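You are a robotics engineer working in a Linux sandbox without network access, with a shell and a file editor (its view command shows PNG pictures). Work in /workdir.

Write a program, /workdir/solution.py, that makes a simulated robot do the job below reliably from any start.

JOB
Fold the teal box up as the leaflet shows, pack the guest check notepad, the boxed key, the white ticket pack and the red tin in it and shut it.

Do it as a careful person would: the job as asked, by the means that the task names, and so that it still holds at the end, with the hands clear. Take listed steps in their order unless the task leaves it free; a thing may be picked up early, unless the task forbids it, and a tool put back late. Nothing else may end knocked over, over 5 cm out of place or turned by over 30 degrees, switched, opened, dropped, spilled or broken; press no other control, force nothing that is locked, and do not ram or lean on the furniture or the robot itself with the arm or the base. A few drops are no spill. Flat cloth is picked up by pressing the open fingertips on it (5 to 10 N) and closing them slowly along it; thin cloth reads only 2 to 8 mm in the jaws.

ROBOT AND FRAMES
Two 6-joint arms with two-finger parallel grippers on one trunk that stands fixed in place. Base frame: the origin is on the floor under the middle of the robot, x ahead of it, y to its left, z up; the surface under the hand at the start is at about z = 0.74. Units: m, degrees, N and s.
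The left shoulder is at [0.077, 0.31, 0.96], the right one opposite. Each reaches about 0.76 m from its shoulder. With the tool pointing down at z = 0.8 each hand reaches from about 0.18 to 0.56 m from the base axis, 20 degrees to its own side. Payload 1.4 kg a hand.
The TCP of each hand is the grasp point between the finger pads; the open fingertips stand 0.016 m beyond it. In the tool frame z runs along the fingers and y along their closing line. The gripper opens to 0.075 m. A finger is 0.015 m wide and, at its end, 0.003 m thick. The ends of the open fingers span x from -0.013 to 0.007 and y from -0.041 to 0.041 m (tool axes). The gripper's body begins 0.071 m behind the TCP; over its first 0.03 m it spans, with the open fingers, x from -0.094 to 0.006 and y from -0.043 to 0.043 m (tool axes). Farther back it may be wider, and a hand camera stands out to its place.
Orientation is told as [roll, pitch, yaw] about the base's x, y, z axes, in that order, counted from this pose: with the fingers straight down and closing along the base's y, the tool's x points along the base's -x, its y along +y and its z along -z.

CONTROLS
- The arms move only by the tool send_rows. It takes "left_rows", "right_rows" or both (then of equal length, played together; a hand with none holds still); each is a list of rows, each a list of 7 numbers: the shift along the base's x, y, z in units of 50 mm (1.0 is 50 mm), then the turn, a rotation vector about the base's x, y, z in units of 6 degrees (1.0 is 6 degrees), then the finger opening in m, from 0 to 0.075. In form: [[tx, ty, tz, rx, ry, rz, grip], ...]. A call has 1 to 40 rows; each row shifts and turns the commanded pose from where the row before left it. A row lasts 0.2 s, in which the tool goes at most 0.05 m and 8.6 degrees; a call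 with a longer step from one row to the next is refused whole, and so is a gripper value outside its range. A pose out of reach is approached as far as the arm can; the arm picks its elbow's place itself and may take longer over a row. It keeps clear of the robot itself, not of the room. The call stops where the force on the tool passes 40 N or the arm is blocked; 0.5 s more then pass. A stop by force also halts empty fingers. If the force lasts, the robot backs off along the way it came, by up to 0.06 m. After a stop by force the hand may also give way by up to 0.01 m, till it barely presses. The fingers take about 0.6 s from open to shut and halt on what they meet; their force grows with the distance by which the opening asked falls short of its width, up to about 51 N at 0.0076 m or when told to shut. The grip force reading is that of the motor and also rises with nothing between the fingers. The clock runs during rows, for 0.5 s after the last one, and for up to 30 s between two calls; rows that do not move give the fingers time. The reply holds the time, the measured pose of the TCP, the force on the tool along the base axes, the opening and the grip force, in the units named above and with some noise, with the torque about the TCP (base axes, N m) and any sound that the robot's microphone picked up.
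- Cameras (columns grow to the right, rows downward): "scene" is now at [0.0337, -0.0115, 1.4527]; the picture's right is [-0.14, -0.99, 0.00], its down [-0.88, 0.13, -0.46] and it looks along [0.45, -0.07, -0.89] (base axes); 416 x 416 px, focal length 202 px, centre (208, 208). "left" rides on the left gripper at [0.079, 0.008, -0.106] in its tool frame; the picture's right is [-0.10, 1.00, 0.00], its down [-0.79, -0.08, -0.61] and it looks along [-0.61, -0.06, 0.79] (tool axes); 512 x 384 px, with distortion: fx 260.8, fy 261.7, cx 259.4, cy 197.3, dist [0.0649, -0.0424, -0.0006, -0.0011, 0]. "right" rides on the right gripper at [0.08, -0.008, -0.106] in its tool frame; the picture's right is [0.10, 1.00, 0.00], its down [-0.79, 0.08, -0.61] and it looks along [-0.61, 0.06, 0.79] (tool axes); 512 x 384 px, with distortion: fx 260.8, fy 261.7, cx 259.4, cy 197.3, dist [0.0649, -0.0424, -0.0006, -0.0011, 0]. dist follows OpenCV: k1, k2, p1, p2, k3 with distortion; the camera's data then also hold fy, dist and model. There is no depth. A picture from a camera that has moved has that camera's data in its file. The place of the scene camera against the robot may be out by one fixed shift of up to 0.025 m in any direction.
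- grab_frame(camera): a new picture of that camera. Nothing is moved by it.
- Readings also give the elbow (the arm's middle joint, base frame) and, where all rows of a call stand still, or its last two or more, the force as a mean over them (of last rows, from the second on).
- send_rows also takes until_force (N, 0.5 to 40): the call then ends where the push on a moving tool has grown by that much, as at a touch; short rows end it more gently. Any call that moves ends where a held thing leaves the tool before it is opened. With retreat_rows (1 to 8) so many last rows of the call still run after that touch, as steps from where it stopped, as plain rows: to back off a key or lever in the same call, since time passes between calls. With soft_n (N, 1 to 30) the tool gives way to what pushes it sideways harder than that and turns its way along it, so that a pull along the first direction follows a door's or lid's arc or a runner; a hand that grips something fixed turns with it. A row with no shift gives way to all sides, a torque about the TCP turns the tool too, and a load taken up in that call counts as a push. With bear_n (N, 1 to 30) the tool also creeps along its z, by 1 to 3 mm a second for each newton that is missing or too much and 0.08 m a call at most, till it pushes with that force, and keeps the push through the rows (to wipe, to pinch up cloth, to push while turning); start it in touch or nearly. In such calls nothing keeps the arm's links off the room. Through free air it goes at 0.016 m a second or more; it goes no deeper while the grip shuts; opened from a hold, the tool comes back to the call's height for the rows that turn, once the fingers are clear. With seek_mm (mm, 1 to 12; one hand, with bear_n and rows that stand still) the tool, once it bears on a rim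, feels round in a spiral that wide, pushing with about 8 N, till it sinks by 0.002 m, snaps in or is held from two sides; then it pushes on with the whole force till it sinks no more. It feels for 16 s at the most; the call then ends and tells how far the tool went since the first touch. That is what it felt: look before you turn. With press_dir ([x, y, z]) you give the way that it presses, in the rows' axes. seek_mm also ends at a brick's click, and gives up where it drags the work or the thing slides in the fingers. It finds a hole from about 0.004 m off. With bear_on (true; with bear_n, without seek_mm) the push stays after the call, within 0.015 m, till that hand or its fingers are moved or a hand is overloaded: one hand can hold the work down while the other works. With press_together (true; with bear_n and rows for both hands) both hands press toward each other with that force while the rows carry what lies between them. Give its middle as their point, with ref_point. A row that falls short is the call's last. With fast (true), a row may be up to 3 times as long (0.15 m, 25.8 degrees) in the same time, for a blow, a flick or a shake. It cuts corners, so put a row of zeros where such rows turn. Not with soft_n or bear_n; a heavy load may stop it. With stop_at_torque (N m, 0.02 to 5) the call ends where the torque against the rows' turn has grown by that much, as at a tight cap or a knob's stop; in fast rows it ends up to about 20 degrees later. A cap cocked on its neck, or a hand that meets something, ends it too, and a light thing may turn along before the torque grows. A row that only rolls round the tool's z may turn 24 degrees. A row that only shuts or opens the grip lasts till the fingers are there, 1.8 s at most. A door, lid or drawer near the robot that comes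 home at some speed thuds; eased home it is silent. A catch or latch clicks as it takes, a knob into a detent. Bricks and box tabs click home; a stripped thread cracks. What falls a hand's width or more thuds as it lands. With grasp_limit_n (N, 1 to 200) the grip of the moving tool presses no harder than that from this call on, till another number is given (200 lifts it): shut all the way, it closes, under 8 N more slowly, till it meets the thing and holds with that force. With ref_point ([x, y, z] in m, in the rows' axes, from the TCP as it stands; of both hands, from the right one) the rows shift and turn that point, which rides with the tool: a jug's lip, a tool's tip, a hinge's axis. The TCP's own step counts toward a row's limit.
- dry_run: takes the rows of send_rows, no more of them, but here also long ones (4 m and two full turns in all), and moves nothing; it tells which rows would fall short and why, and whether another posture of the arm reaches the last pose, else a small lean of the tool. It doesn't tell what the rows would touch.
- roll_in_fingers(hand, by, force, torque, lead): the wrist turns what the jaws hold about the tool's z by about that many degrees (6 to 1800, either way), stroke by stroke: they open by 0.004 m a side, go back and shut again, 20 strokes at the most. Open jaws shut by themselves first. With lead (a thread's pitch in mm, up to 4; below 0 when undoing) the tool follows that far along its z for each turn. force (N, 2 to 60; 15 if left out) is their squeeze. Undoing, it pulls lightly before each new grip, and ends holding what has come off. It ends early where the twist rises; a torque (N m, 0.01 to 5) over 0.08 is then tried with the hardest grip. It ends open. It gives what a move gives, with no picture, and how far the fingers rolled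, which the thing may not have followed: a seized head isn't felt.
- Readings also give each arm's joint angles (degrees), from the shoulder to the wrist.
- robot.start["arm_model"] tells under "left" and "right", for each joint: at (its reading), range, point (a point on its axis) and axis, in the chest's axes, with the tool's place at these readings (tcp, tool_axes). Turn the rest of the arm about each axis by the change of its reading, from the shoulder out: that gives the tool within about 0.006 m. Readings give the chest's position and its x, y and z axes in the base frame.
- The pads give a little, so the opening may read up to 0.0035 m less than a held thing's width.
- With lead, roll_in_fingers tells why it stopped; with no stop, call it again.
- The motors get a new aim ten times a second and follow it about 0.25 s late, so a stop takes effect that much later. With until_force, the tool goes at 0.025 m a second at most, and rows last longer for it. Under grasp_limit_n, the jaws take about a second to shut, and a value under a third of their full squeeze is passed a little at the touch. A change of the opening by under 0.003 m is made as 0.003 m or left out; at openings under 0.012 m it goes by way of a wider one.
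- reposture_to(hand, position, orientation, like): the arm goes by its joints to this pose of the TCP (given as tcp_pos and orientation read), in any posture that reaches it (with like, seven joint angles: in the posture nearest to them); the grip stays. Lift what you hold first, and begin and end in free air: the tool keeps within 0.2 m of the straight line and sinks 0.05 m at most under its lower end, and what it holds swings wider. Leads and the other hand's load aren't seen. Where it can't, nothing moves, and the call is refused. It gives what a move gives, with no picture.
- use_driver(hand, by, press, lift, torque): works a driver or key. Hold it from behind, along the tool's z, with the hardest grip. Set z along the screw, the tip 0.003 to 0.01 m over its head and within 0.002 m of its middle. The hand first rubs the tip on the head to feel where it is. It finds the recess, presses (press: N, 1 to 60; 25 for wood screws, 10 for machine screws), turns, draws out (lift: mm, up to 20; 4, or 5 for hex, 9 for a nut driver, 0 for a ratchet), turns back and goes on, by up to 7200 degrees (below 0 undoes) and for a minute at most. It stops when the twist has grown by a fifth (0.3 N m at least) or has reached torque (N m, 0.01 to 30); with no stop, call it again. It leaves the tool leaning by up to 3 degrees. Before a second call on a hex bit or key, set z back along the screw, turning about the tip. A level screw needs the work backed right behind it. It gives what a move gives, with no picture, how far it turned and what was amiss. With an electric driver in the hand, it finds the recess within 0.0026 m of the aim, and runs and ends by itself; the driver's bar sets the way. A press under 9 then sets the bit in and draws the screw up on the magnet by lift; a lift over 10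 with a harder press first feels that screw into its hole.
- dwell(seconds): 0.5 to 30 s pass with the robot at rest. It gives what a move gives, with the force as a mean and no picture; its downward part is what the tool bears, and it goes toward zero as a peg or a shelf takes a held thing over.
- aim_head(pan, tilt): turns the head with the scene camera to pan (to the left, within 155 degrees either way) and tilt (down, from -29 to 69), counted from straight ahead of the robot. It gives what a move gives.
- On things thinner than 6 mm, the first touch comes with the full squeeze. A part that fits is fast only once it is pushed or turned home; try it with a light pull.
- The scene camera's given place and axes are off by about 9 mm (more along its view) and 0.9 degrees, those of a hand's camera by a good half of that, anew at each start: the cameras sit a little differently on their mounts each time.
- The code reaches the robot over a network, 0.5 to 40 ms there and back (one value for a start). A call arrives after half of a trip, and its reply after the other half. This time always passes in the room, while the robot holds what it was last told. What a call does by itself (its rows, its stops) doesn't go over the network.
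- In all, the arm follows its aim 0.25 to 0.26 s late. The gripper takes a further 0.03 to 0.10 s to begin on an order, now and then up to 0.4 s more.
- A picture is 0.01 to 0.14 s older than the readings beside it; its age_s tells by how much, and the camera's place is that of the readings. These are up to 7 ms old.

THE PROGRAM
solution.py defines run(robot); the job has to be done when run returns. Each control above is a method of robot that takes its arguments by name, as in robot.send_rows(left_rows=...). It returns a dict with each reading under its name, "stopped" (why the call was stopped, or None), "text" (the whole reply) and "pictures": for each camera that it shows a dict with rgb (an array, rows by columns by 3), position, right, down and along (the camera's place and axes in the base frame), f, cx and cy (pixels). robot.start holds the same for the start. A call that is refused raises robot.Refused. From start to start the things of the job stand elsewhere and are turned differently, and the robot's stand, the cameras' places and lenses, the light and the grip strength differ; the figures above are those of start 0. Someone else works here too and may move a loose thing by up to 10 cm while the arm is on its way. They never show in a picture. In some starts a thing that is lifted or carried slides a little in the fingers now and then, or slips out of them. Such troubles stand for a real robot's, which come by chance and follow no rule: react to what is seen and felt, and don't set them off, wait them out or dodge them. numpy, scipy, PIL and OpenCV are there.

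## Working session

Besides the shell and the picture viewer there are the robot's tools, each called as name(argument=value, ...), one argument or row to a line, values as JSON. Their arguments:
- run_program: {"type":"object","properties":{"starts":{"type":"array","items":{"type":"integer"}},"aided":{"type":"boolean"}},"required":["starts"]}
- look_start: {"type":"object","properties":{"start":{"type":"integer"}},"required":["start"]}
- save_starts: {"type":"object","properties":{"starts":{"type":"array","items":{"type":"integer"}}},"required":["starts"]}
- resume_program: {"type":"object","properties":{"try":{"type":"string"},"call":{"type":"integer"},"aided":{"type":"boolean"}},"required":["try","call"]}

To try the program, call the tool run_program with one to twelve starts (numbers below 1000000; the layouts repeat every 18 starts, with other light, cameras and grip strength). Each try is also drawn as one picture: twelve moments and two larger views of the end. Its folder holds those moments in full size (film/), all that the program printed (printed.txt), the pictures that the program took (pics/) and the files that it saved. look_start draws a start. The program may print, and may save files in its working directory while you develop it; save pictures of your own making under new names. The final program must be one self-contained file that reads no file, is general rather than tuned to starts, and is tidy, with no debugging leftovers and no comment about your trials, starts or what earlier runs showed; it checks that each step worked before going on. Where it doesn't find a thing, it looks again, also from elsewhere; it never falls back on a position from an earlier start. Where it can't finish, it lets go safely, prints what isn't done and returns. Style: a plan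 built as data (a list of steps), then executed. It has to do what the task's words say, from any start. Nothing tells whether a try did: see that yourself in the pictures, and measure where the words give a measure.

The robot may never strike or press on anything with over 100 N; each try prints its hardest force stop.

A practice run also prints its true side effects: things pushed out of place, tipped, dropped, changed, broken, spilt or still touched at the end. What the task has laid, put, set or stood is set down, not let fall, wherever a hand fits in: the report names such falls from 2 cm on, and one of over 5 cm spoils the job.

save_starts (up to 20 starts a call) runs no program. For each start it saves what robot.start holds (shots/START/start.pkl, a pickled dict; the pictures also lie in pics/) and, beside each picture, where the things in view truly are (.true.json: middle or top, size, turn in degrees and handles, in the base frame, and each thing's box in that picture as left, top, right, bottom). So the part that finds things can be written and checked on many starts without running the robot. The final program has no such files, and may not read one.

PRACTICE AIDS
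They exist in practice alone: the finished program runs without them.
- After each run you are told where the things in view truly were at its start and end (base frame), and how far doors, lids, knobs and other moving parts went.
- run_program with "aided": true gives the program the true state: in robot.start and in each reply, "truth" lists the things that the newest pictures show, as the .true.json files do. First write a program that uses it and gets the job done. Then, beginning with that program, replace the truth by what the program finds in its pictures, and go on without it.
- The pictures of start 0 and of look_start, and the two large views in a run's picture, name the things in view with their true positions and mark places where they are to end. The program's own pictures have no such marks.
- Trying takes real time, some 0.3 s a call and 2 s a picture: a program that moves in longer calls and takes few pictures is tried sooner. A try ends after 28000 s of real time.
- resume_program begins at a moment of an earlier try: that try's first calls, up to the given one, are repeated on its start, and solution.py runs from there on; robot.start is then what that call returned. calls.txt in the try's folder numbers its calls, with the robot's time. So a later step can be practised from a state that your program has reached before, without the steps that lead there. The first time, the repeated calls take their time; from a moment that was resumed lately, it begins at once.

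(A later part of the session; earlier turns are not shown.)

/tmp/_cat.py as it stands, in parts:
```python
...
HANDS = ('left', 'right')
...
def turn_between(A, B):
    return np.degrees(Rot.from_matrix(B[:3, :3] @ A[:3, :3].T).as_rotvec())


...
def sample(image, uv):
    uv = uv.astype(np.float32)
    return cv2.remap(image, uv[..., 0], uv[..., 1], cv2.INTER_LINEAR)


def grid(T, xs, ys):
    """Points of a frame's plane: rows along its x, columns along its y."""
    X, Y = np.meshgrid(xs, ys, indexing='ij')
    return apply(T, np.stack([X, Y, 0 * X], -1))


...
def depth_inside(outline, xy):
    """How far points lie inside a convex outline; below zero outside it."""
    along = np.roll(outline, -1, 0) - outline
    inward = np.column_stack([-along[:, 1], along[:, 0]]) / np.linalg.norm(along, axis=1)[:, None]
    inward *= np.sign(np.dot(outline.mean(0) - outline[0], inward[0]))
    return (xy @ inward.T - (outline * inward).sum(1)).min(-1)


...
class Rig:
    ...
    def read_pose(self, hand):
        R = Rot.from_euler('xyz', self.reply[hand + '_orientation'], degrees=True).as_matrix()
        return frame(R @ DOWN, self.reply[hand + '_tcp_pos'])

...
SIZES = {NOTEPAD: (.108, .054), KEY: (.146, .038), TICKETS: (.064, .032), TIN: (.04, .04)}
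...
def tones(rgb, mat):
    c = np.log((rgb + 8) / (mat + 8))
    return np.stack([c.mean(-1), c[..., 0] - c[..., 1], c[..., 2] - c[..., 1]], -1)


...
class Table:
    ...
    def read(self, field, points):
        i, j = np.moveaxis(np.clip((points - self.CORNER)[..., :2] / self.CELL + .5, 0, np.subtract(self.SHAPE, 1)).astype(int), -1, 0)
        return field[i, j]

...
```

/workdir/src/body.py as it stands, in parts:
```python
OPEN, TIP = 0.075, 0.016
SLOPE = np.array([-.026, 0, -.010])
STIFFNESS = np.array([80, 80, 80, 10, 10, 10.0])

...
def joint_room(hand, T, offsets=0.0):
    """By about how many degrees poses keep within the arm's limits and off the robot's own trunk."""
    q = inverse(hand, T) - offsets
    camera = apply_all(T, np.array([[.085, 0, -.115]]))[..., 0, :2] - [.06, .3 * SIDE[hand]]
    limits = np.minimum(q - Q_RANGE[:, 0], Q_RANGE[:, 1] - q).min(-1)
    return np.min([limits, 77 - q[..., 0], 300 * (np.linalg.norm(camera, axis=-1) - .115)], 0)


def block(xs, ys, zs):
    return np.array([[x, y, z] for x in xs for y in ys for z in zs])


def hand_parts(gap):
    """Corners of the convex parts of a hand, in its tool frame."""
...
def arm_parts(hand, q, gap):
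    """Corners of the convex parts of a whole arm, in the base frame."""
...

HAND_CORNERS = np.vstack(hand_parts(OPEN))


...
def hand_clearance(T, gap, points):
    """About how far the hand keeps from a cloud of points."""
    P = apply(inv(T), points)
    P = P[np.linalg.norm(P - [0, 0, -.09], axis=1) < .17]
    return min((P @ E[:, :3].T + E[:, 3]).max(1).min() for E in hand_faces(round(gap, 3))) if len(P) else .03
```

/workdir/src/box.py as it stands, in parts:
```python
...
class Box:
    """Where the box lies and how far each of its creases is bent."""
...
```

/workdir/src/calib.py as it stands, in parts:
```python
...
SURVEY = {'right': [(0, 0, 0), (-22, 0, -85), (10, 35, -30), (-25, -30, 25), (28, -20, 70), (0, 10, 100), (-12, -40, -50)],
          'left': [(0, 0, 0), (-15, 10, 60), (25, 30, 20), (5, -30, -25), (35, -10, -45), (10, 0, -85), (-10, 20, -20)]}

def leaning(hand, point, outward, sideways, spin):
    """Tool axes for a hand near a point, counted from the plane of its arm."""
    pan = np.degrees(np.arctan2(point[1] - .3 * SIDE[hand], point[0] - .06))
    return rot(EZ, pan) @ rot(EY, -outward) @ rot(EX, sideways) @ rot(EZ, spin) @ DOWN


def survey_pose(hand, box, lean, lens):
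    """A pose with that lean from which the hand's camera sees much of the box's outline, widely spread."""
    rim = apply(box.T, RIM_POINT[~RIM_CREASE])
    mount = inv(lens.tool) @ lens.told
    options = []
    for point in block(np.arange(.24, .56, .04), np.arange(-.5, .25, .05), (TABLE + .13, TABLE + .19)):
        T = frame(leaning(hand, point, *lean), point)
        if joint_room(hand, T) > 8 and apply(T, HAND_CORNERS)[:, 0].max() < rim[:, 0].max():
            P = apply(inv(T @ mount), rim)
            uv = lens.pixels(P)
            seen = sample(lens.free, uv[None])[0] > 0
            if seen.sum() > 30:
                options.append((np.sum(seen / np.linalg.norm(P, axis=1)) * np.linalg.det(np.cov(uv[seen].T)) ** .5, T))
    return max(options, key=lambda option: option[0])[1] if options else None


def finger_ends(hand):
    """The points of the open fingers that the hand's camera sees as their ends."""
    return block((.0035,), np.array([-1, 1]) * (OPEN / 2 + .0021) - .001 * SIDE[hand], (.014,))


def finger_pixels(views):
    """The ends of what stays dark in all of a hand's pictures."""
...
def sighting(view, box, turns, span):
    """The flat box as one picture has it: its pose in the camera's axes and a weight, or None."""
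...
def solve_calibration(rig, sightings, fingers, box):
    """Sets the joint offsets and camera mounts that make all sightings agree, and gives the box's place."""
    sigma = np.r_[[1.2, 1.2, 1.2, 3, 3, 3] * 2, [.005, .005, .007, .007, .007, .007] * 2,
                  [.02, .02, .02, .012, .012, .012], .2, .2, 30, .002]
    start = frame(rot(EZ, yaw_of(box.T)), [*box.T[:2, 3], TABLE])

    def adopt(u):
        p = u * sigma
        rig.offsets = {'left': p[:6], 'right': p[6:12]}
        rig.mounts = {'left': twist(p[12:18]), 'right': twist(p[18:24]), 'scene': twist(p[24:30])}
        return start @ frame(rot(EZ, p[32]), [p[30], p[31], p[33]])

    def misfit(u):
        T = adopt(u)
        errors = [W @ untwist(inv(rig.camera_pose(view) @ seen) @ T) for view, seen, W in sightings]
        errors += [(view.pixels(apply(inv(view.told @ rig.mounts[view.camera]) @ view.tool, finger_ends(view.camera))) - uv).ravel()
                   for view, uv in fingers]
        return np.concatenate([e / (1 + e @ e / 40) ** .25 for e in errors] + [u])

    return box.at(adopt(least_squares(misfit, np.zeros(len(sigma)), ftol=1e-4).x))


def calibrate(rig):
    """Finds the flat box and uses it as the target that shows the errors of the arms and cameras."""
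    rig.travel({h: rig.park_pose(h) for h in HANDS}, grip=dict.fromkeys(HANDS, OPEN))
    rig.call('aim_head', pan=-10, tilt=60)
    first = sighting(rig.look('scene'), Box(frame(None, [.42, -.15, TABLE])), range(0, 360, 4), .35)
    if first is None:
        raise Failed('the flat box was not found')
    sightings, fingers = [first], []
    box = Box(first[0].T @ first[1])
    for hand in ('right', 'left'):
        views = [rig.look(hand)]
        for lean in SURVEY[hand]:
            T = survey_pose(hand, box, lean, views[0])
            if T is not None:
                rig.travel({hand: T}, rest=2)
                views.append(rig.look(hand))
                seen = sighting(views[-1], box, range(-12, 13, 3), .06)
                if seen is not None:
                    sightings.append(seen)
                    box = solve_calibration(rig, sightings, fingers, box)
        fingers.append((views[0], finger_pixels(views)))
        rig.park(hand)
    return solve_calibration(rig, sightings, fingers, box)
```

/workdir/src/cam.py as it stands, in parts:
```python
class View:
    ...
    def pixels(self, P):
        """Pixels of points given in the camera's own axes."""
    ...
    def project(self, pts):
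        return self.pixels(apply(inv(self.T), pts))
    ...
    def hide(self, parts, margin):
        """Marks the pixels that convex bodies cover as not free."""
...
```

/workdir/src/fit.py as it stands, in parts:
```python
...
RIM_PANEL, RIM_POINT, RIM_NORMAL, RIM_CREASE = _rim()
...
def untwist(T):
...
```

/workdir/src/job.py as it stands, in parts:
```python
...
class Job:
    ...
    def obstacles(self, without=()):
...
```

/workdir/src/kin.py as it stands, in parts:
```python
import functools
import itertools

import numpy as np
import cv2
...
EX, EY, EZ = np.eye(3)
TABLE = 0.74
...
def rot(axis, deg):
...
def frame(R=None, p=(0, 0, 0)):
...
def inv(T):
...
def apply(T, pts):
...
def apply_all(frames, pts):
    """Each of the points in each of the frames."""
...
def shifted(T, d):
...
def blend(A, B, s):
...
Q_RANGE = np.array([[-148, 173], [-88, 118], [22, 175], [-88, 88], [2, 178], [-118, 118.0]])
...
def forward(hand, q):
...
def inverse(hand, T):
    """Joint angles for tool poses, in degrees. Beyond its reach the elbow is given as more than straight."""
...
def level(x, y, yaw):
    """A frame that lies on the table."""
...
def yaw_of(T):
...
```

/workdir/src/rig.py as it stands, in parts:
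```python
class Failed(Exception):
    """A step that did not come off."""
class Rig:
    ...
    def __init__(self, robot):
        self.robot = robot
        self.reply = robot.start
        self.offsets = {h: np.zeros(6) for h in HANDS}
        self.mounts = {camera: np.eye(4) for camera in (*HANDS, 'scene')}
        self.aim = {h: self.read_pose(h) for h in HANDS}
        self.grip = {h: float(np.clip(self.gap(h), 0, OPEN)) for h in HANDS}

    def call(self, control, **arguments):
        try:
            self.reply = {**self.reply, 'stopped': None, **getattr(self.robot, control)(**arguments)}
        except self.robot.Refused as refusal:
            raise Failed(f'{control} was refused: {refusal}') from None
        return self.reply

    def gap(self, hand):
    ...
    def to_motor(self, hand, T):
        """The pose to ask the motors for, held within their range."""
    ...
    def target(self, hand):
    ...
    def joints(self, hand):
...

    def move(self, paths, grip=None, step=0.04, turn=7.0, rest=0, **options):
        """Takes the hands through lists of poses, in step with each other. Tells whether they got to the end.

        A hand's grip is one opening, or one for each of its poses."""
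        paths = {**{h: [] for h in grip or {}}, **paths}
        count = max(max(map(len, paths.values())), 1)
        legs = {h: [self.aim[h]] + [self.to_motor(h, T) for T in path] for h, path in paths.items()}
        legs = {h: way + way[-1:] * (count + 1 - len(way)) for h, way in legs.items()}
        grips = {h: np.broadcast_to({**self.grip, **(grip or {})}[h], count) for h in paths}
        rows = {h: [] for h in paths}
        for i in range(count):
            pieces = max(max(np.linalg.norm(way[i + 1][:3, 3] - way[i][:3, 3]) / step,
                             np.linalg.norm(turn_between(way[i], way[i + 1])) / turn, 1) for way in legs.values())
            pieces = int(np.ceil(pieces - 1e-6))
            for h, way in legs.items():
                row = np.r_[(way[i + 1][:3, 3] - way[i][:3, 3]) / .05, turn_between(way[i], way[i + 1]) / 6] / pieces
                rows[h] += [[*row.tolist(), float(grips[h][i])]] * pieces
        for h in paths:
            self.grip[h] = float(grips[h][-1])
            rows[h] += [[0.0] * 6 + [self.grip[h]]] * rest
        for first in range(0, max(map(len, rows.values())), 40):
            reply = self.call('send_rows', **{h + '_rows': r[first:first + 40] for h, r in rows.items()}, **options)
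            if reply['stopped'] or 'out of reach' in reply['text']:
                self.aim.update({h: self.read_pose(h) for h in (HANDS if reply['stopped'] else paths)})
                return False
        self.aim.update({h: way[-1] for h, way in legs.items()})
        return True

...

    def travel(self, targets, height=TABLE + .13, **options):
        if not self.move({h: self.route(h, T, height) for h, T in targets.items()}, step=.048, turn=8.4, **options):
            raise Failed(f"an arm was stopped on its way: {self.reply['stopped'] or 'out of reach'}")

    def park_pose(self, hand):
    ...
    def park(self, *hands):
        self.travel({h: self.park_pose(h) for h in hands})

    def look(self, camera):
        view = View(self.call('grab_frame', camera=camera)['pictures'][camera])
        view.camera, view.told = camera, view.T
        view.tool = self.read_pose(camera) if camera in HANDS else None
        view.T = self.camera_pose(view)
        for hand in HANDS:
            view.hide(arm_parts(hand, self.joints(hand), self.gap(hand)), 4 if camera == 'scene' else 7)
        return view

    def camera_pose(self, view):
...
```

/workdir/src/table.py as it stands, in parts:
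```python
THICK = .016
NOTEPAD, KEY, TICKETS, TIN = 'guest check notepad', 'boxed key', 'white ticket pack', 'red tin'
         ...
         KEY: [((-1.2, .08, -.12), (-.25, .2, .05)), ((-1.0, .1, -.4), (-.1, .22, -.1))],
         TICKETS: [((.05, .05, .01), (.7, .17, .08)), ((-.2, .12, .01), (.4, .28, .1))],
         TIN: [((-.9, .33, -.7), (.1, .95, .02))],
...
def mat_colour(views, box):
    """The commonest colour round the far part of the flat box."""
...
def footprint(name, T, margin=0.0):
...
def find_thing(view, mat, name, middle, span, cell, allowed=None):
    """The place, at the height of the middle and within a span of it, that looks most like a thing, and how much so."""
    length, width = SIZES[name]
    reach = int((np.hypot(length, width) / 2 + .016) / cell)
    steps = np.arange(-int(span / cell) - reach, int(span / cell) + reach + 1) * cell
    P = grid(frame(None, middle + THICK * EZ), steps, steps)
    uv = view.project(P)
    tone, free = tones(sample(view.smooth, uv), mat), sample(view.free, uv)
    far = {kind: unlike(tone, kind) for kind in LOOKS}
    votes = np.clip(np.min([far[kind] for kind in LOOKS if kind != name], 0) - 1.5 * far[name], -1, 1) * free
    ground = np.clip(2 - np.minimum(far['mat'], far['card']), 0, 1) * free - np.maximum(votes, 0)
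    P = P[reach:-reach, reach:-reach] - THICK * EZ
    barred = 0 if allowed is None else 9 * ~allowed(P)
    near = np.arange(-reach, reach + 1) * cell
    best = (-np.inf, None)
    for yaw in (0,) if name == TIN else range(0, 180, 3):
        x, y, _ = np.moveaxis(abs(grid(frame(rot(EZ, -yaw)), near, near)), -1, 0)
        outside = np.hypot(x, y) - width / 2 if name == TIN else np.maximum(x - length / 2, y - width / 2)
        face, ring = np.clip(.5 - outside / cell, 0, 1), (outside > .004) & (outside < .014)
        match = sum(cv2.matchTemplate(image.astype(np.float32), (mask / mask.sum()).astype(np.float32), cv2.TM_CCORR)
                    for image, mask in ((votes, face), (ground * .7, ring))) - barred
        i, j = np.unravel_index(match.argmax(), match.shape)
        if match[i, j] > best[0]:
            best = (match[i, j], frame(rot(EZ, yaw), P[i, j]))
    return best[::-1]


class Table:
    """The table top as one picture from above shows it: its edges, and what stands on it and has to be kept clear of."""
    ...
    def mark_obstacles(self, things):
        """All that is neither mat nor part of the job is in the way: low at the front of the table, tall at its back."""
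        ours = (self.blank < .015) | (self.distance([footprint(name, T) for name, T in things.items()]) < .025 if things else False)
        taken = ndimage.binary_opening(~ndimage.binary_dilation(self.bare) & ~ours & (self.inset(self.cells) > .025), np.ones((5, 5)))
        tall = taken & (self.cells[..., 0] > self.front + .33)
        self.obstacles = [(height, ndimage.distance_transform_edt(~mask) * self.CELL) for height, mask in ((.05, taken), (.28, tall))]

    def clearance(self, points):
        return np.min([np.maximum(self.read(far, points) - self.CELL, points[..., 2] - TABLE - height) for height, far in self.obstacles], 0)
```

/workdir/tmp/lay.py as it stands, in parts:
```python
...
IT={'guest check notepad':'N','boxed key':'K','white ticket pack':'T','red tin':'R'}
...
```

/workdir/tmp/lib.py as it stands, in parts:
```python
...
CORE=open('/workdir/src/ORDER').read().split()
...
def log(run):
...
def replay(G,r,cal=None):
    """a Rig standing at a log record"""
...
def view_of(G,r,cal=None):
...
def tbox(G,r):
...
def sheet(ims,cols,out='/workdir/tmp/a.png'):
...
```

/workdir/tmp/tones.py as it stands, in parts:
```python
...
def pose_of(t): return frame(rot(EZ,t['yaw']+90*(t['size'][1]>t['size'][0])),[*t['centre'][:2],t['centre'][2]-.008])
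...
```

```bash
cd /workdir; cat > tmp/t_hand.py <<'E'
import sys; sys.path.insert(0,'tmp')
import lib; lib.CORE[:]='kin.py body.py cam.py box.py fit.py rig.py table.py'.split()
from tones import *
import time
C=log('014'); L=log('052'); cal=L[400]
shift=cal['after']['job']['shift']
flat=Box(shift@tbox(G,[r for r in C if r['control']=='grab_frame'][0]).T)
mats={c:mat_colour([view_of(G,r,cal) for r in C[:36] if r['control']=='grab_frame' and r['args']['camera']==c],flat) for c in ('left','right','scene')}
print(mats); ims=[]
for n,name in [(379,NOTEPAD),(387,NOTEPAD),(392,NOTEPAD),(400,NOTEPAD),(403,NOTEPAD),(405,KEY),(410,KEY),(418,KEY),(421,KEY),(423,TICKETS),(431,TICKETS),(436,TICKETS),(444,TICKETS),(447,TICKETS),(449,TIN),(457,TIN),(462,TIN),(470,TIN),(473,TIN)]:
    r=L[n-1]; v=view_of(G,r); t=[x for x in L[n:n+3]+[r] if 'true' in x][0]['true'][name]; Tt=shift@pose_of(t); t0=time.time()
    T,sc=find_thing(v,mats[v.camera],name,Tt[:3,3]+[.02,-.01,0],.12,.002)
    e=untwist(inv(Tt)@T); print(n,v.camera,IT[name],round(sc,2),(e[:2]*1000).round(),round((np.degrees(e[5])+90)%180-90),round(time.time()-t0,2))
    if v.camera!='scene':
        im=v.rgb.copy(); cv2.polylines(im,[v.project(footprint(name,shifted(T,THICK*EZ))).astype(np.int32)],True,(255,0,255),2); ims.append(cv2.resize(im,None,fx=.5,fy=.5,interpolation=cv2.INTER_AREA))
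sheet(ims,5)
E
python3 tmp/t_hand.py
```

```text
{'left': array([138.38588, 137.42567, 118.31741], dtype=float32), 'right': array([159.48611, 159.84747, 140.094  ], dtype=float32), 'scene': array([131.21611, 134.43658, 117.72946], dtype=float32)}
379 left N 1.32 [-6.  0.] -1 0.08
387 left N 1.32 [ 0. -0.] 0 0.07
392 right N 0.59 [ 2. -2.] -3 0.07
400 right N 0.84 [ 1. -3.] -1 0.07
403 scene N 1.49 [-1. -2.] -1 0.07
405 right K 0.7 [-9.  5.] 0 0.08
410 right K 0.71 [48. -1.] 0 0.08
418 right K 0.7 [35. -0.] 0 0.08
421 scene K 0.82 [-1. -6.] 0 0.08
423 left T 1.54 [-26. -14.] -2 0.05
431 left T 0.5 [-6.  2.] -2 0.05
436 right T 0.27 [-2. -2.] -5 0.05
444 right T 0.44 [-10.  -2.] 4 0.05
447 scene T 0.92 [-2. -4.] -2 0.05
449 left R 1.5 [-1. -4.] 7 0.02
457 left R 1.55 [-2. -4.] 0 0.02
462 right R 0.8 [ 0. -6.] 0 0.02
470 right R 0.53 [ 2. -1.] 69 0.02
473 scene R 0.6 [-3. -1.] 69 0.02
```

View /workdir/tmp/a.png

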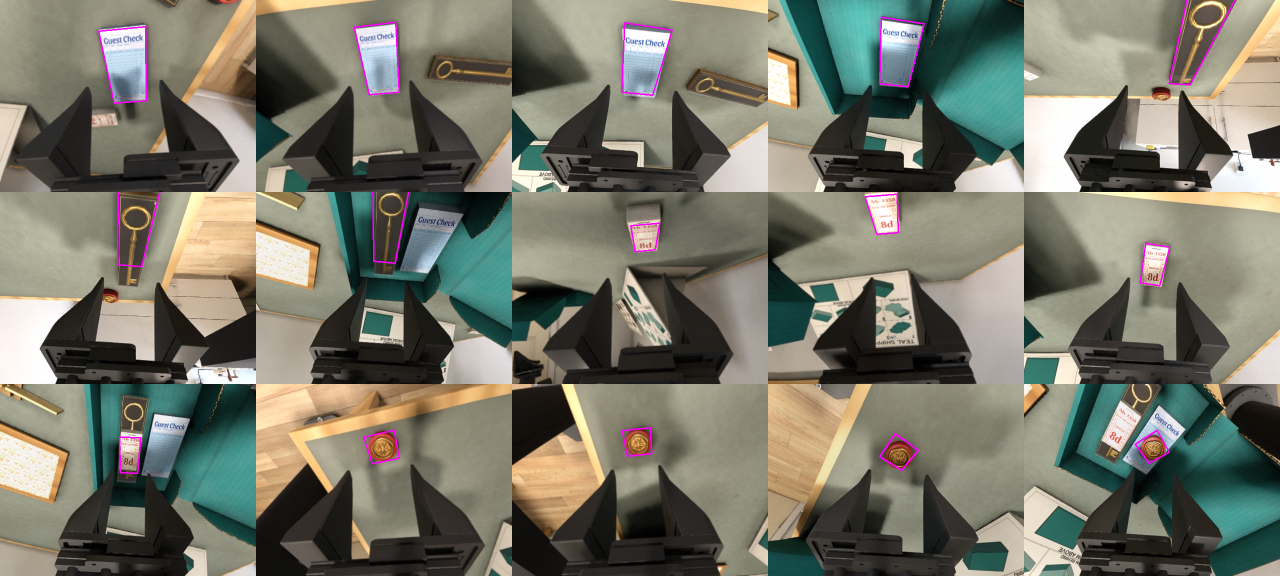

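```bash
cd /workdir; cat > tmp/t_hand2.py <<'E'
exec(open('tmp/t_hand.py').read().split('for n,name')[0])
for n,name in [(379,NOTEPAD),(392,NOTEPAD),(400,NOTEPAD),(405,KEY),(418,KEY),(423,TICKETS),(431,TICKETS),(436,TICKETS),(444,TICKETS),(449,TIN),(462,TIN),(470,TIN)]:
    r=L[n-1]; v=view_of(G,r); t=[x for x in L[n:n+3]+[r] if 'true' in x][0]['true'][name]; Tt=shift@pose_of(t); l,w=SIZES[name]
    uv=v.project(grid(shifted(Tt,THICK*EZ),np.linspace(-.4,.4,15)*l,np.linspace(-.35,.35,9)*w)); f=sample(v.free,uv)>0
    a=tones(sample(v.smooth,uv),mats[v.camera])[f]
    P=grid(Tt,np.linspace(-.1,.1,41),np.linspace(-.08,.08,33)); uv=v.project(P); f=(sample(v.free,uv)>0)&(depth_inside(footprint(name,Tt)[:,:2],P[...,:2])<-.015)
    b=tones(sample(v.smooth,uv),mats[v.camera])[f]
    print(n,v.camera[0],IT[name],*[np.percentile(x,(15,50,85),axis=0).T.round(2).tolist() for x in (a,b)])
    if n in (423,436):
        im=v.rgb.copy(); cv2.polylines(im,[v.project(footprint(name,shifted(Tt,THICK*EZ))).astype(np.int32)],True,(255,0,255),1); ims.append(im)
sheet(ims,2)
E
python3 tmp/t_hand2.py
```

```text
{'left': array([138.38588, 137.42567, 118.31741], dtype=float32), 'right': array([159.48611, 159.84747, 140.094  ], dtype=float32), 'scene': array([131.21611, 134.43658, 117.72946], dtype=float32)}
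379 l N [[-0.16, 0.39, 0.51], [-0.18, -0.13, -0.04], [0.21, 0.23, 0.28]] [[-0.35, -0.04, 0.07], [0.0, 0.01, 0.02], [-0.02, -0.0, 0.01]]
392 r N [[0.12, 0.24, 0.48], [-0.14, -0.13, -0.0], [0.13, 0.21, 0.22]] [[-0.13, 0.01, 0.14], [-0.0, 0.01, 0.01], [-0.02, -0.0, 0.01]]
400 r N [[-0.18, -0.05, 0.37], [-0.18, -0.16, -0.04], [0.16, 0.21, 0.23]] [[-1.35, -0.61, -0.03], [-0.86, -0.72, -0.64], [0.03, 0.07, 0.08]]
405 r K [[-0.66, -0.57, -0.1], [0.1, 0.12, 0.21], [-0.26, 0.0, 0.04]] [[-0.08, 0.0, 0.2], [0.0, 0.01, 0.12], [-0.16, -0.01, -0.0]]
418 r K [[-1.05, -1.0, -0.73], [0.07, 0.09, 0.17], [-0.28, 0.03, 0.04]] [[-1.49, -0.35, -0.08], [-0.94, -0.23, -0.06], [0.05, 0.09, 0.22]]
423 l T [[-0.33, -0.01, 0.42], [0.0, 0.05, 0.13], [-0.0, 0.03, 0.05]] [[-0.28, -0.11, 0.08], [-0.01, 0.0, 0.02], [-0.0, 0.01, 0.02]]
431 l T [[0.45, 0.58, 0.63], [-0.0, 0.05, 0.18], [0.04, 0.1, 0.13]] [[0.09, 0.12, 0.18], [0.0, 0.01, 0.01], [-0.0, 0.01, 0.01]]
436 r T [[0.3, 0.44, 0.48], [0.01, 0.03, 0.14], [0.07, 0.1, 0.12]] [[-0.09, 0.1, 0.15], [0.0, 0.01, 0.02], [-0.02, -0.01, 0.0]]
444 r T [[0.13, 0.33, 0.41], [0.02, 0.1, 0.2], [0.02, 0.08, 0.11]] [[-0.85, -0.36, 0.04], [-0.72, -0.55, -0.0], [0.0, 0.07, 0.21]]
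449 l R [[-0.48, -0.28, -0.06], [0.3, 0.38, 0.68], [-0.62, -0.49, -0.04]] [[-0.2, 0.04, 0.24], [0.01, 0.02, 0.23], [-0.23, -0.01, 0.01]]
462 r R [[-0.84, -0.59, -0.4], [0.33, 0.39, 0.87], [-0.61, -0.5, -0.07]] [[-0.24, -0.18, 0.11], [0.01, 0.01, 0.15], [-0.14, -0.02, -0.01]]
470 r R [[-0.75, -0.38, -0.09], [0.25, 0.35, 0.6], [-0.59, -0.41, -0.08]] [[-0.71, -0.4, 0.33], [-0.68, -0.61, 0.1], [0.01, 0.07, 0.1]]
```

View /workdir/tmp/a.png

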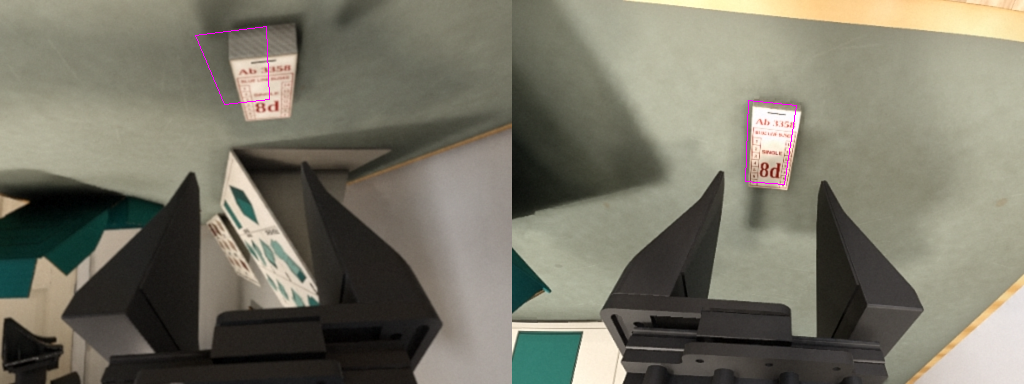

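```bash
cd /workdir; cat > tmp/x.py <<'E'
exec(open('tmp/t_hand.py').read().split('C=log')[0])
L=log('052'); np.set_printoptions(precision=3,suppress=True,linewidth=200)
for n in (422,423,425,426,430,431):
    r=L[n-1]; rig=replay(G,r); a=r['after']['aim']['left']
    print(n,r['control'],r['left_tcp_pos'],a[:3,3],turn_between(a,rig.read_pose('left')).round(1),r['left_contact_force'],r['left_joint angles'],(r.get('pictures') or {}).get('left',{}).get('age_s'))
for n in (421,423,424,431,432): print(n,[ (t['centre'],t['yaw']) for t in L[n-1]['truth'] if t['name']==TICKETS])
print(L[422]['offsets'],L[400]['after']['job']['shift'])
E
python3 tmp/x.py
```

```text
422 send_rows [0.6296, 0.1604, 0.8272] [0.629 0.16  0.821] [ 0.1 -0.5 -0. ] [-8.0, 0.8, -0.3] [6.1, 69.4, 0.0, 36.1, 52.4, 50.3, -56.0] None
423 grab_frame [0.6296, 0.1604, 0.8272] [0.629 0.16  0.821] [ 0.1 -0.5 -0. ] [-8.0, 0.8, -0.3] [6.1, 69.4, 0.0, 36.1, 52.4, 50.3, -56.0] 0.117
425 send_rows [0.6309, 0.1603, 0.7626] [0.629 0.16  0.759] [ 0.2 -0.3  0. ] [-3.3, -0.3, 0.0] [6.1, 74.3, 0.0, 41.0, 42.8, 50.3, -56.0] None
426 send_rows [0.6309, 0.1599, 0.7617] [0.629 0.16  0.759] [ 0.2 -0.3  0. ] [-1.5, 0.5, 0.5] [6.2, 74.3, 0.0, 41.4, 42.3, 50.3, -55.8] None
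430 send_rows [0.3648, -0.0029, 0.8436] [ 0.365 -0.004  0.846] [ 0.2  0.1 -0.2] [0.1, -0.8, -1.4] [53.4, 25.4, 0.0, 111.1, 15.7, 122.7, 43.7] None
431 grab_frame [0.3648, -0.0029, 0.8436] [ 0.365 -0.004  0.846] [ 0.2  0.1 -0.2] [0.1, -0.8, -1.4] [53.4, 25.4, 0.0, 111.1, 15.7, 122.7, 43.7] 0.129
421 [([0.635, 0.149, 0.748], 20.0)]
423 [([0.635, 0.149, 0.748], 20.0)]
424 [([0.635, 0.149, 0.748], 20.0)]
431 [([0.379, -0.01, 0.748], 89.0)]
432 [([0.379, -0.01, 0.748], 89.0)]
{'left': array([ 0.604,  0.34 , -0.072, -1.887,  1.455,  0.732]), 'right': array([ 0.513, -0.783,  0.869, -1.784,  1.915,  2.245])} [[ 1.     0.002  0.001  0.002]
 [-0.002  1.     0.    -0.002]
 [-0.001 -0.     1.     0.001]
 [ 0.     0.     0.     1.   ]]
```

```bash
cd /workdir; python3 - <<'E'
s=open('src/table.py').read()
s=s.replace("""    tone, free = tones(sample(view.smooth, uv), mat), sample(view.free, uv)
    far =""","""    blur = .003 / cell * (view.camera in HANDS)
    tone, free = tones(ndimage.gaussian_filter(sample(view.smooth, uv), (blur, blur, 0)), mat), sample(view.free, uv)
    far =""")
s=s.replace("TICKETS: [((.05, .05, .01), (.7, .17, .08)),","TICKETS: [((.05, .05, .01), (.7, .17, .11)),")
open('src/table.py','w').write(s)
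E
python3 tmp/t_hand.py
```

```text
{'left': array([138.38588, 137.42567, 118.31741], dtype=float32), 'right': array([159.48611, 159.84747, 140.094  ], dtype=float32), 'scene': array([131.21611, 134.43658, 117.72946], dtype=float32)}
379 left N 1.36 [-6.  0.] -1 0.1
387 left N 1.37 [ 0. -0.] 0 0.1
392 right N 0.64 [-2. -2.] -3 0.08
400 right N 0.96 [ 1. -3.] -1 0.09
403 scene N 1.49 [-1. -2.] -1 0.09
405 right K 0.81 [38.  6.] 0 0.11
410 right K 0.78 [30. -1.] 0 0.09
418 right K 0.63 [42.  1.] -3 0.09
421 scene K 0.82 [-1. -6.] 0 0.09
423 left T 1.64 [-26. -14.] -2 0.06
431 left T 0.92 [-6. -0.] 4 0.06
436 right T 0.55 [0. 0.] -11 0.06
444 right T 0.59 [-7. -1.] 1 0.06
447 scene T 0.93 [-2. -4.] -2 0.06
449 left R 1.51 [-1. -4.] 7 0.02
457 left R 1.61 [-2. -4.] 0 0.02
462 right R 0.88 [ 0. -6.] 0 0.02
470 right R 0.56 [0. 0.] 69 0.02
473 scene R 0.6 [-3. -1.] 69 0.02
```

```bash
cd /workdir; cat > tmp/x.py <<'E'
exec(open('tmp/t_hand.py').read().split('C=log')[0])
L=log('052'); ims=[]
for n in (379,392,410):
    v=view_of(G,L[n-1]); im=v.rgb.copy(); im[v.free==0,0]=255; ims.append(cv2.resize(im,None,fx=.6,fy=.6))
sheet(ims,3)
E
python3 tmp/x.py
```

```text
(no output)
```

View /workdir/tmp/a.png

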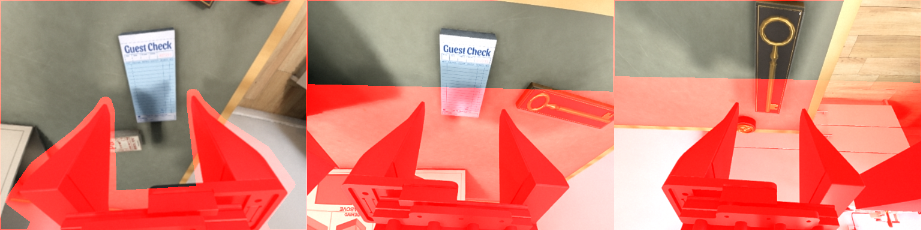

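```bash
cd /workdir; python3 - <<'E'
s=open('src/rig.py').read()
a=s.index("    def move(self");b=s.index("    def travel(self")
s=s[:a]+'''    def room(self, hand, poses):
        """By how many degrees poses keep within the arm's range, or by how many millimetres off what stands on the table."""
        room = joint_room(hand, poses, self.offsets[hand])
        if self.table is None:
            return room
        return np.minimum(room, 1000 * self.table.clearance(apply_all(poses, HAND_OUTLINE)).min(-1))

    def rows_to(self, stations, step, turn):
        """Cuts the way from the hands' aims through the stations into pieces of one row each."""
        last, rows = {h: self.aim[h] for h in stations[0]}, []
        for station in stations:
            length = max(max(np.linalg.norm(T[:3, 3] - last[h][:3, 3]) / step, np.linalg.norm(turn_between(last[h], T)) / turn)
                         for h, (T, _) in station.items())
            pieces = max(int(np.ceil(length - 1e-6)), 1)
            rows += [{h: (blend(last[h], T, (k + 1) / pieces), gap) for h, (T, gap) in station.items()} for k in range(pieces)]
            last = {h: T for h, (T, _) in station.items()}
        return rows

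    def send(self, rows, options):
        """Plays rows. Gives the number of the one in which they were stopped, or None."""
        arguments = {}
        for h in rows[0]:
            poses = [self.aim[h]] + [row[h][0] for row in rows]
            arguments[h + '_rows'] = [np.r_[(B - A)[:3, 3] / .05, turn_between(A, B) / 6, row[h][1]].tolist()
                                      for A, B, row in zip(poses, poses[1:], rows)]
        reply = self.call('send_rows', **arguments, **options)
        done = len(rows)
        if reply['stopped']:
            done = min(int(re.search(r'row (\\d+)|$', reply['stopped'])[1] or done), done)
        for h, (T, gap) in rows[done - 1].items():
            self.aim[h], self.grip[h] = self.read_pose(h) if 'out of reach' in reply['text'] else T, gap
        if reply['stopped']:
            self.aim = {h: self.read_pose(h) for h in HANDS}
            return done - 1

    def move(self, paths, grip=None, step=0.04, turn=7.0, rest=0, **options):
        """Takes the hands through lists of poses, in step with each other. Tells whether they got to the end.

        A hand's grip is one opening, or one for each of its poses."""
        hands, count = {*paths, *(grip or {})}, max(map(len, paths.values()), default=1)
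        ways = {h: [self.to_motor(h, T) for T in paths.get(h, ())] or [self.aim[h]] for h in HANDS}
        gaps = {h: np.broadcast_to({**self.grip, **(grip or {})}[h], count) for h in HANDS}
        stations = [{h: (ways[h][min(i, len(ways[h]) - 1)], float(gaps[h][i])) for h in HANDS} for i in range(count)]
        rows = self.rows_to(stations + stations[-1:] * rest, step, turn)
        while rows:
            stop = self.send([{h: row[h] for h in hands} for row in rows[:40]], options)
            if stop is None:
                rows = rows[40:]
            elif 'left the tool' in self.reply['stopped']:
                hands, rows = HANDS, self.rows_to(rows[min(stop + 1, len(rows) - 1):], step, turn)
            else:
                return False
        return True

    def route(self, hand, T, height):
        """A way through free air: straight up to a height, over by the joints, straight down."""
        up, down = ([shifted(end, EZ * rise) for rise in np.linspace(0, most, int(np.ceil(most / .045)) + 1)]
                    for end in (self.target(hand), T) for most in [max(height - end[2, 3], 0)])
        a, b = (np.clip(inverse(hand, way[-1]), *Q_RANGE.T) for way in (up, down))
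        count = int(max(np.abs(b - a).max() / 7, np.linalg.norm(down[-1][:3, 3] - up[-1][:3, 3]) / .035)) + 1
        s = np.linspace(0, 1, count + 1)[1:, None]

        def over(reach_first):
            share = s + reach_first * s * (1 - s) * (-1, 1, 1, 1, -1, -1)
            return [shifted(P, EZ * max(height - P[2, 3], 0)) for q in a + (b - a) * share for P in [forward(hand, q)]]

        best = max(map(over, (0, 1, -1)), key=lambda way: self.room(hand, np.array(way[:-1])).min(initial=20) if count > 1 else 0)
        return up[1:] + best[:-1] + down[::-1]

'''+s[b:]
s=s.replace("""        self.offsets = {h: np.zeros(6) for h in HANDS}
        self.mounts = {camera: np.eye(4) for camera in (*HANDS, 'scene')}
        self.aim""","""        self.table, self.clicks = None, 0
        self.forget_calibration()
        self.aim""")
s=s.replace("""    def call(self, control""","""    def forget_calibration(self):
        self.offsets = {h: np.zeros(6) for h in HANDS}
        self.mounts = {camera: np.eye(4) for camera in (*HANDS, 'scene')}

    def call(self, control""")
s=s.replace("'stopped': None, **getattr","'stopped': None, 'heard': '', **getattr").replace("""from None
        return self.reply""","""from None
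        self.clicks += str(self.reply['heard']).count('click')
        return self.reply""")
s=s.replace("""{self.reply['stopped'] or 'out of reach'}")""","""{self.reply['stopped']}")""")
s=s.replace("""        self.travel({h: self.park_pose(h) for h in hands})""","""        away = [h for h in hands if np.linalg.norm((self.target(h) - self.park_pose(h))[:3, 3]) > .03]
        if away:
            self.travel({h: self.park_pose(h) for h in away}, height=TABLE + .19)""")
s=s.replace("""            view.hide(arm_parts(hand, self.joints(hand), self.gap(hand)), 4 if camera == 'scene' else 7)""","""            parts = arm_parts(hand, self.joints(hand), self.gap(hand))
            view.hide(parts[:FINGER_PARTS + 1] if hand == camera else parts, 4 if camera == 'scene' else 7)""")
open('src/rig.py','w').write(s)

s=open('src/kin.py').read()
s=s.replace("import itertools\n","import itertools\nimport re\n")
open('src/kin.py','w').write(s)

s=open('src/body.py').read()
s=s.replace("SLOPE = np.array([-.026, 0, -.010])\n","FINGER_PARTS = 8\n")
s=s.replace("HAND_CORNERS = np.vstack(hand_parts(OPEN))\n","""HAND_OUTLINE = np.vstack([block((0,), (-.04, .04), (TIP,)), block((-.094, .007), (-.045, .045), (-.069,)),
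                          block((.102,), (-.03, .03), (-.095, -.135)), block((-.08,), (-.036, .036), (-.2,))])
""")
s+='''

def clear_of(points, poses, gap):
    """By how many millimetres the hand keeps off the points, and its body off the table, in all these poses."""
    return 1000 * min(min(hand_clearance(T, gap, points), apply(T, HAND_OUTLINE[2:])[:, 2].min() - TABLE - .012) for T in poses)
'''
open('src/body.py','w').write(s)

s=open('src/table.py').read()
s=s.replace("""        self.obstacles = [(height, ndimage.distance_transform_edt(~mask) * self.CELL) for height, mask in ((.05, taken), (.28, tall))]
""","""        self.clutter = ndimage.binary_opening(taken, np.ones((18, 18)))
        self.low, self.tall = ((ndimage.distance_transform_edt(~mask) - 1) * self.CELL for mask in (taken, tall))
""")
s=s.replace("""        return np.min([np.maximum(self.read(far, points) - self.CELL, points[..., 2] - TABLE - height) for height, far in self.obstacles], 0)""",
"""        \"\"\"How far points keep from the obstacles. The tall ones lean back a little.\"\"\"
        height = points[..., 2] - TABLE
        return np.minimum(np.maximum(self.read(self.low, points), height - .05),
                          np.maximum(self.read(self.tall, points - .15 * height[..., None] * EX), height - .28))""")
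open('src/table.py','w').write(s)

s=open('src/calib.py').read()
a=s.index("def survey_pose");b=s.index("def finger_ends")
s=s[:a]+'''def survey_pose(rig, hand, box, lean, lens):
    """A pose with that lean from which the hand's camera sees much of the box's outline, widely spread."""
    rim = apply(box.T, RIM_POINT[~RIM_CREASE])
    mount = inv(lens.tool) @ lens.told
    options = []
    for point in block(np.arange(.24, .56, .04), np.arange(-.5, .25, .05), (TABLE + .13, TABLE + .19)):
        T = frame(leaning(hand, point, *lean), point)
        if joint_room(hand, T) > 8 and rig.table.clearance(apply(T, HAND_OUTLINE)).min() > .055:
            P = apply(inv(T @ mount), rim)
            uv = lens.pixels(P)
            seen = sample(lens.free, uv[None])[0] > 0
            if seen.sum() > 30:
                options.append((np.sum(seen / np.linalg.norm(P, axis=1)) * np.linalg.det(np.cov(uv[seen].T)) ** .5, T))
    return max(options, key=lambda option: option[0])[1] if options else None


'''+s[b:]
a=s.index("def calibrate(")
s=s[:a]+'''def find_blank(rig):
    for pan, tilt in HEAD_POSES:
        rig.call('aim_head', pan=pan, tilt=tilt)
        seen = sighting(rig.look('scene'), Box(level(.42, -.15, 0)), range(0, 360, 4), .35)
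        if seen is not None:
            return seen
    raise Failed('the flat box was not found')


def calibrate(rig):
    """Uses the flat box as the target that shows the errors of the arms and cameras. Gives the box and the pictures."""
    rig.forget_calibration()
    rig.travel({h: rig.park_pose(h) for h in HANDS}, grip=dict.fromkeys(HANDS, OPEN))
    view, place, _ = first = find_blank(rig)
    box = Box(view.T @ place)
    rig.table = Table(view, mat_colour([view], box), box)
    sightings, fingers = [first], []
    for hand in ('right', 'left'):
        views = [rig.look(hand)]
        for lean in SURVEY[hand]:
            T = survey_pose(rig, hand, box, lean, views[0])
            if T is not None:
                rig.travel({hand: T}, rest=2)
                views.append(rig.look(hand))
                seen = sighting(views[-1], box, range(-12, 13, 3), .06)
                if seen is not None:
                    sightings.append(seen)
                    box = solve_calibration(rig, sightings, fingers, box)
        fingers.append((views[0], finger_pixels(views)))
        rig.park(hand)
    last = find_blank(rig)
    drift = untwist(inv(view.told @ place) @ last[0].told @ last[1])
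    if np.hypot(*drift[:2]) > .006 or abs(drift[5]) > .025:
        raise Failed('the box moved while it was being measured')
    box = solve_calibration(rig, sightings + [last], fingers, box)
    views = {camera: [view for view, _, _ in sightings + [last] if view.camera == camera] for camera in (*HANDS, 'scene')}
    if min(len(views[hand]) for hand in HANDS) < 3:
        raise Failed('a hand camera did not make out the box')
    for view in sum(views.values(), []):
        view.T = rig.camera_pose(view)
    return box, views
'''
s=s.replace("\n\n\ndef leaning(","\nHEAD_POSES = [(-10, 60), (-25, 54), (8, 54)]\n\n\ndef leaning(")
s=s.replace("start = frame(rot(EZ, yaw_of(box.T)), [*box.T[:2, 3], TABLE])","start = level(*box.T[:2, 3], yaw_of(box.T))")
open('src/calib.py','w').write(s)
E
echo "kin.py body.py cam.py box.py fit.py table.py rig.py calib.py job.py fold.py pack.py shut.py plan.py" > src/ORDER
cat runs/042_start0/printed.txt | cut -c1-170 | head -24; grep -h "heel\|squeez\|sound\|rolled 270" runs/036_start0/printed.txt | cut -c1-170
```

```text
  choose wall 33.9 {'hand': 'right', 'along': 0, 'slant': 0, 'flip': -1}
  see #238 [ 0.408 -0.399] 5.1 share 0.81 err [1 0 0 0] side+:94/89
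  choose wing- 10.2 {'hand': 'right', 'along': 0.215, 'slant': 0, 'flip': 1}
  see #241 [ 0.404 -0.399] 5.2 share 0.78 err [-3  1  0  0] wing-:2/0
   #243 wing- press [-11  -1  58  -2] lean -0.7 gap 69.1 0.0 F [ 2  1 24] 1.0
   #244 wing- pinch [-10  -1  48  -2] lean -1.5 gap 58.0 14.3 F [ 0  0 22] 0.7
   #247 wing- leant [-7  2 19 16] lean 27.8 gap 30.1 0.0 F [-2 -1 16] 0.1 wing-:14 [0.405, -0.396]
  see #250 [ 0.404 -0.399] 4.9 share 0.69 err [-3  0  0  0] wing-:3/14
   #252 wing- back [-6  0 68  0] lean -0.2 gap 74.4 0.0 F [ 1  0 11] 0.4  [0.405, -0.396]
  ! 253 ['climb', 'take_panel', 'fold_flap'] stopped in row 2 (right hand): the force on the tool passed its limit at 40 N (the reading []
  ! 254 ['climb', 'take_panel', 'fold_flap'] stopped in row 5 (right hand): the force on the tool passed its limit at 40 N (the reading []
   #254 wing- climbed [12 16 29 15] lean -2.2 gap 16.7 8.8 F [1 0 3] 0.2
   #257 wing- shut [22 13 22 13] lean -1.8 gap 0.0 39.3 F [0 0 0] 0.0  [0.414, -0.397]
  see #261 [ 0.408 -0.402] 2.2 share 0.82 err [-8 -2  0 -2] wing-:17/14
   #263 wing- back [-4  0 71  1] lean 0.6 gap 74.7 0.0 F [ 2 -1 11] 0.4  [0.414, -0.397]
   #265 wing- climbed [-7 34 -5 34] lean -1.7 gap 1.5 15.5 F [1 0 8] 0.1
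   #268 wing- shut [-7 34 -6 34] lean -1.6 gap 0.9 51.0 F [ 0 -1  7] 0.1 wing-:88 [0.42, -0.398]
   #270 wing- bent r=0.034 [-37   7 -28  13] lean 33.1 gap 11.2 13.5 F [0 0 7] -0.3 wing-:157 [0.419, -0.397]
   #272 wing- held r=0.034 [-37   7 -28  13] lean 33.1 gap 11.2 13.5 F [ 1 -1  7] -0.2 wing-:157 [0.419, -0.397]
  see #276 [ 0.422 -0.401] 2.3 share 0.71 err [-2  0  0  0] wing-:92/92
  choose wing+ 20.2 {'hand': 'right', 'along': 0.215, 'slant': 0, 'flip': 1}
  see #279 [ 0.426 -0.401] 1.7 share 0.77 err [2 0 0 0] wing-:89/92 wing+:-1/0
   #281 wing+ press [-14   0  55  -1] lean -0.4 gap 68.8 0.0 F [-1  0 22] 0.7
   #282 wing+ pinch [-13   0  46  -2] lean -1.4 gap 59.5 11.2 F [-2  0 22] 0.5
   #204 front heel -3 0 0 [-17  30   3  28] lean -5.3 gap 20.5 0.9 F [0 4 0] 0.0 front:89 top:38 inner:118 side-:88 side+:88 [0.415, -0.284]
   #206 front heel -3 0 12 [-16  23   5  21] lean -5.2 gap 20.8 1.3 F [-1  0 15] -0.1 front:89 top:48 inner:114 side-:88 side+:88 [0.415, -0.284]
   #208 front heel -3 6 25 [-21  19  -1  16] lean -6.6 gap 20.8 4.6 F [ 3 -4 27] -0.3 front:90 top:84 inner:76 side-:89 side+:89 [0.415, -0.284]
  ! 209 ['heel', 'main', 'run'] stopped in row 5 (right hand): the held thing left the tool; the commanded pose is now the []
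   #210 front heel 0 0 0 [-16  23   4  22] lean -4.6 gap 19.8 1.2 F [-1  0  1] 0.0 front:89 top:70 inner:91 side-:89 side+:89 [0.415, -0.286]
   #212 front squeezed [-7 21 -1 21] lean -3.5 gap 6.2 11.9 F [ 0 -2  0] -0.1 front:90 top:74 inner:106 side-:89 side+:89 [0.416, -0.282]
   #214 front squeezed [-7 21 -1 21] lean -3.4 gap 6.2 10.4 F [1 2 1] -0.1 front:90 top:74 inner:106 side-:89 side+:89 [0.416, -0.282]
   #216 front heel 0 0 8 [-6 20  0 20] lean -0.3 gap 6.2 10.2 F [ 0  1 12] 0.0 front:90 top:75 inner:105 side-:89 side+:89 [0.416, -0.282]
   #218 front heel 0 0 15 [-7 18 -1 18] lean -0.1 gap 6.2 10.6 F [ 0  5 17] -0.0 front:90 top:81 inner:99 side-:89 side+:89 [0.416, -0.282]
  sound 219 heard: click, click
   #220 front heel 0 0 28 [-7 15  0 15] lean -0.2 gap 6.2 10.6 F [-1  0 29] -0.0 front:90 top:88 inner:92 side-:89 side+:89 [0.416, -0.282]
   #222 front heel 0 6 30 [-10  13  -4  13] lean -0.7 gap 6.2 10.4 F [ 3  1 30] -0.1 front:90 top:89 inner:92 side-:89 front ear-:90 side+:89 [0.416, -0.282]
   #224 front squeezed [-9 13 -4 13] lean -0.4 gap 5.6 51.2 F [ 4  1 31] -0.2 front:90 top:89 inner:91 side-:89 side+:89 [0.416, -0.282]
```

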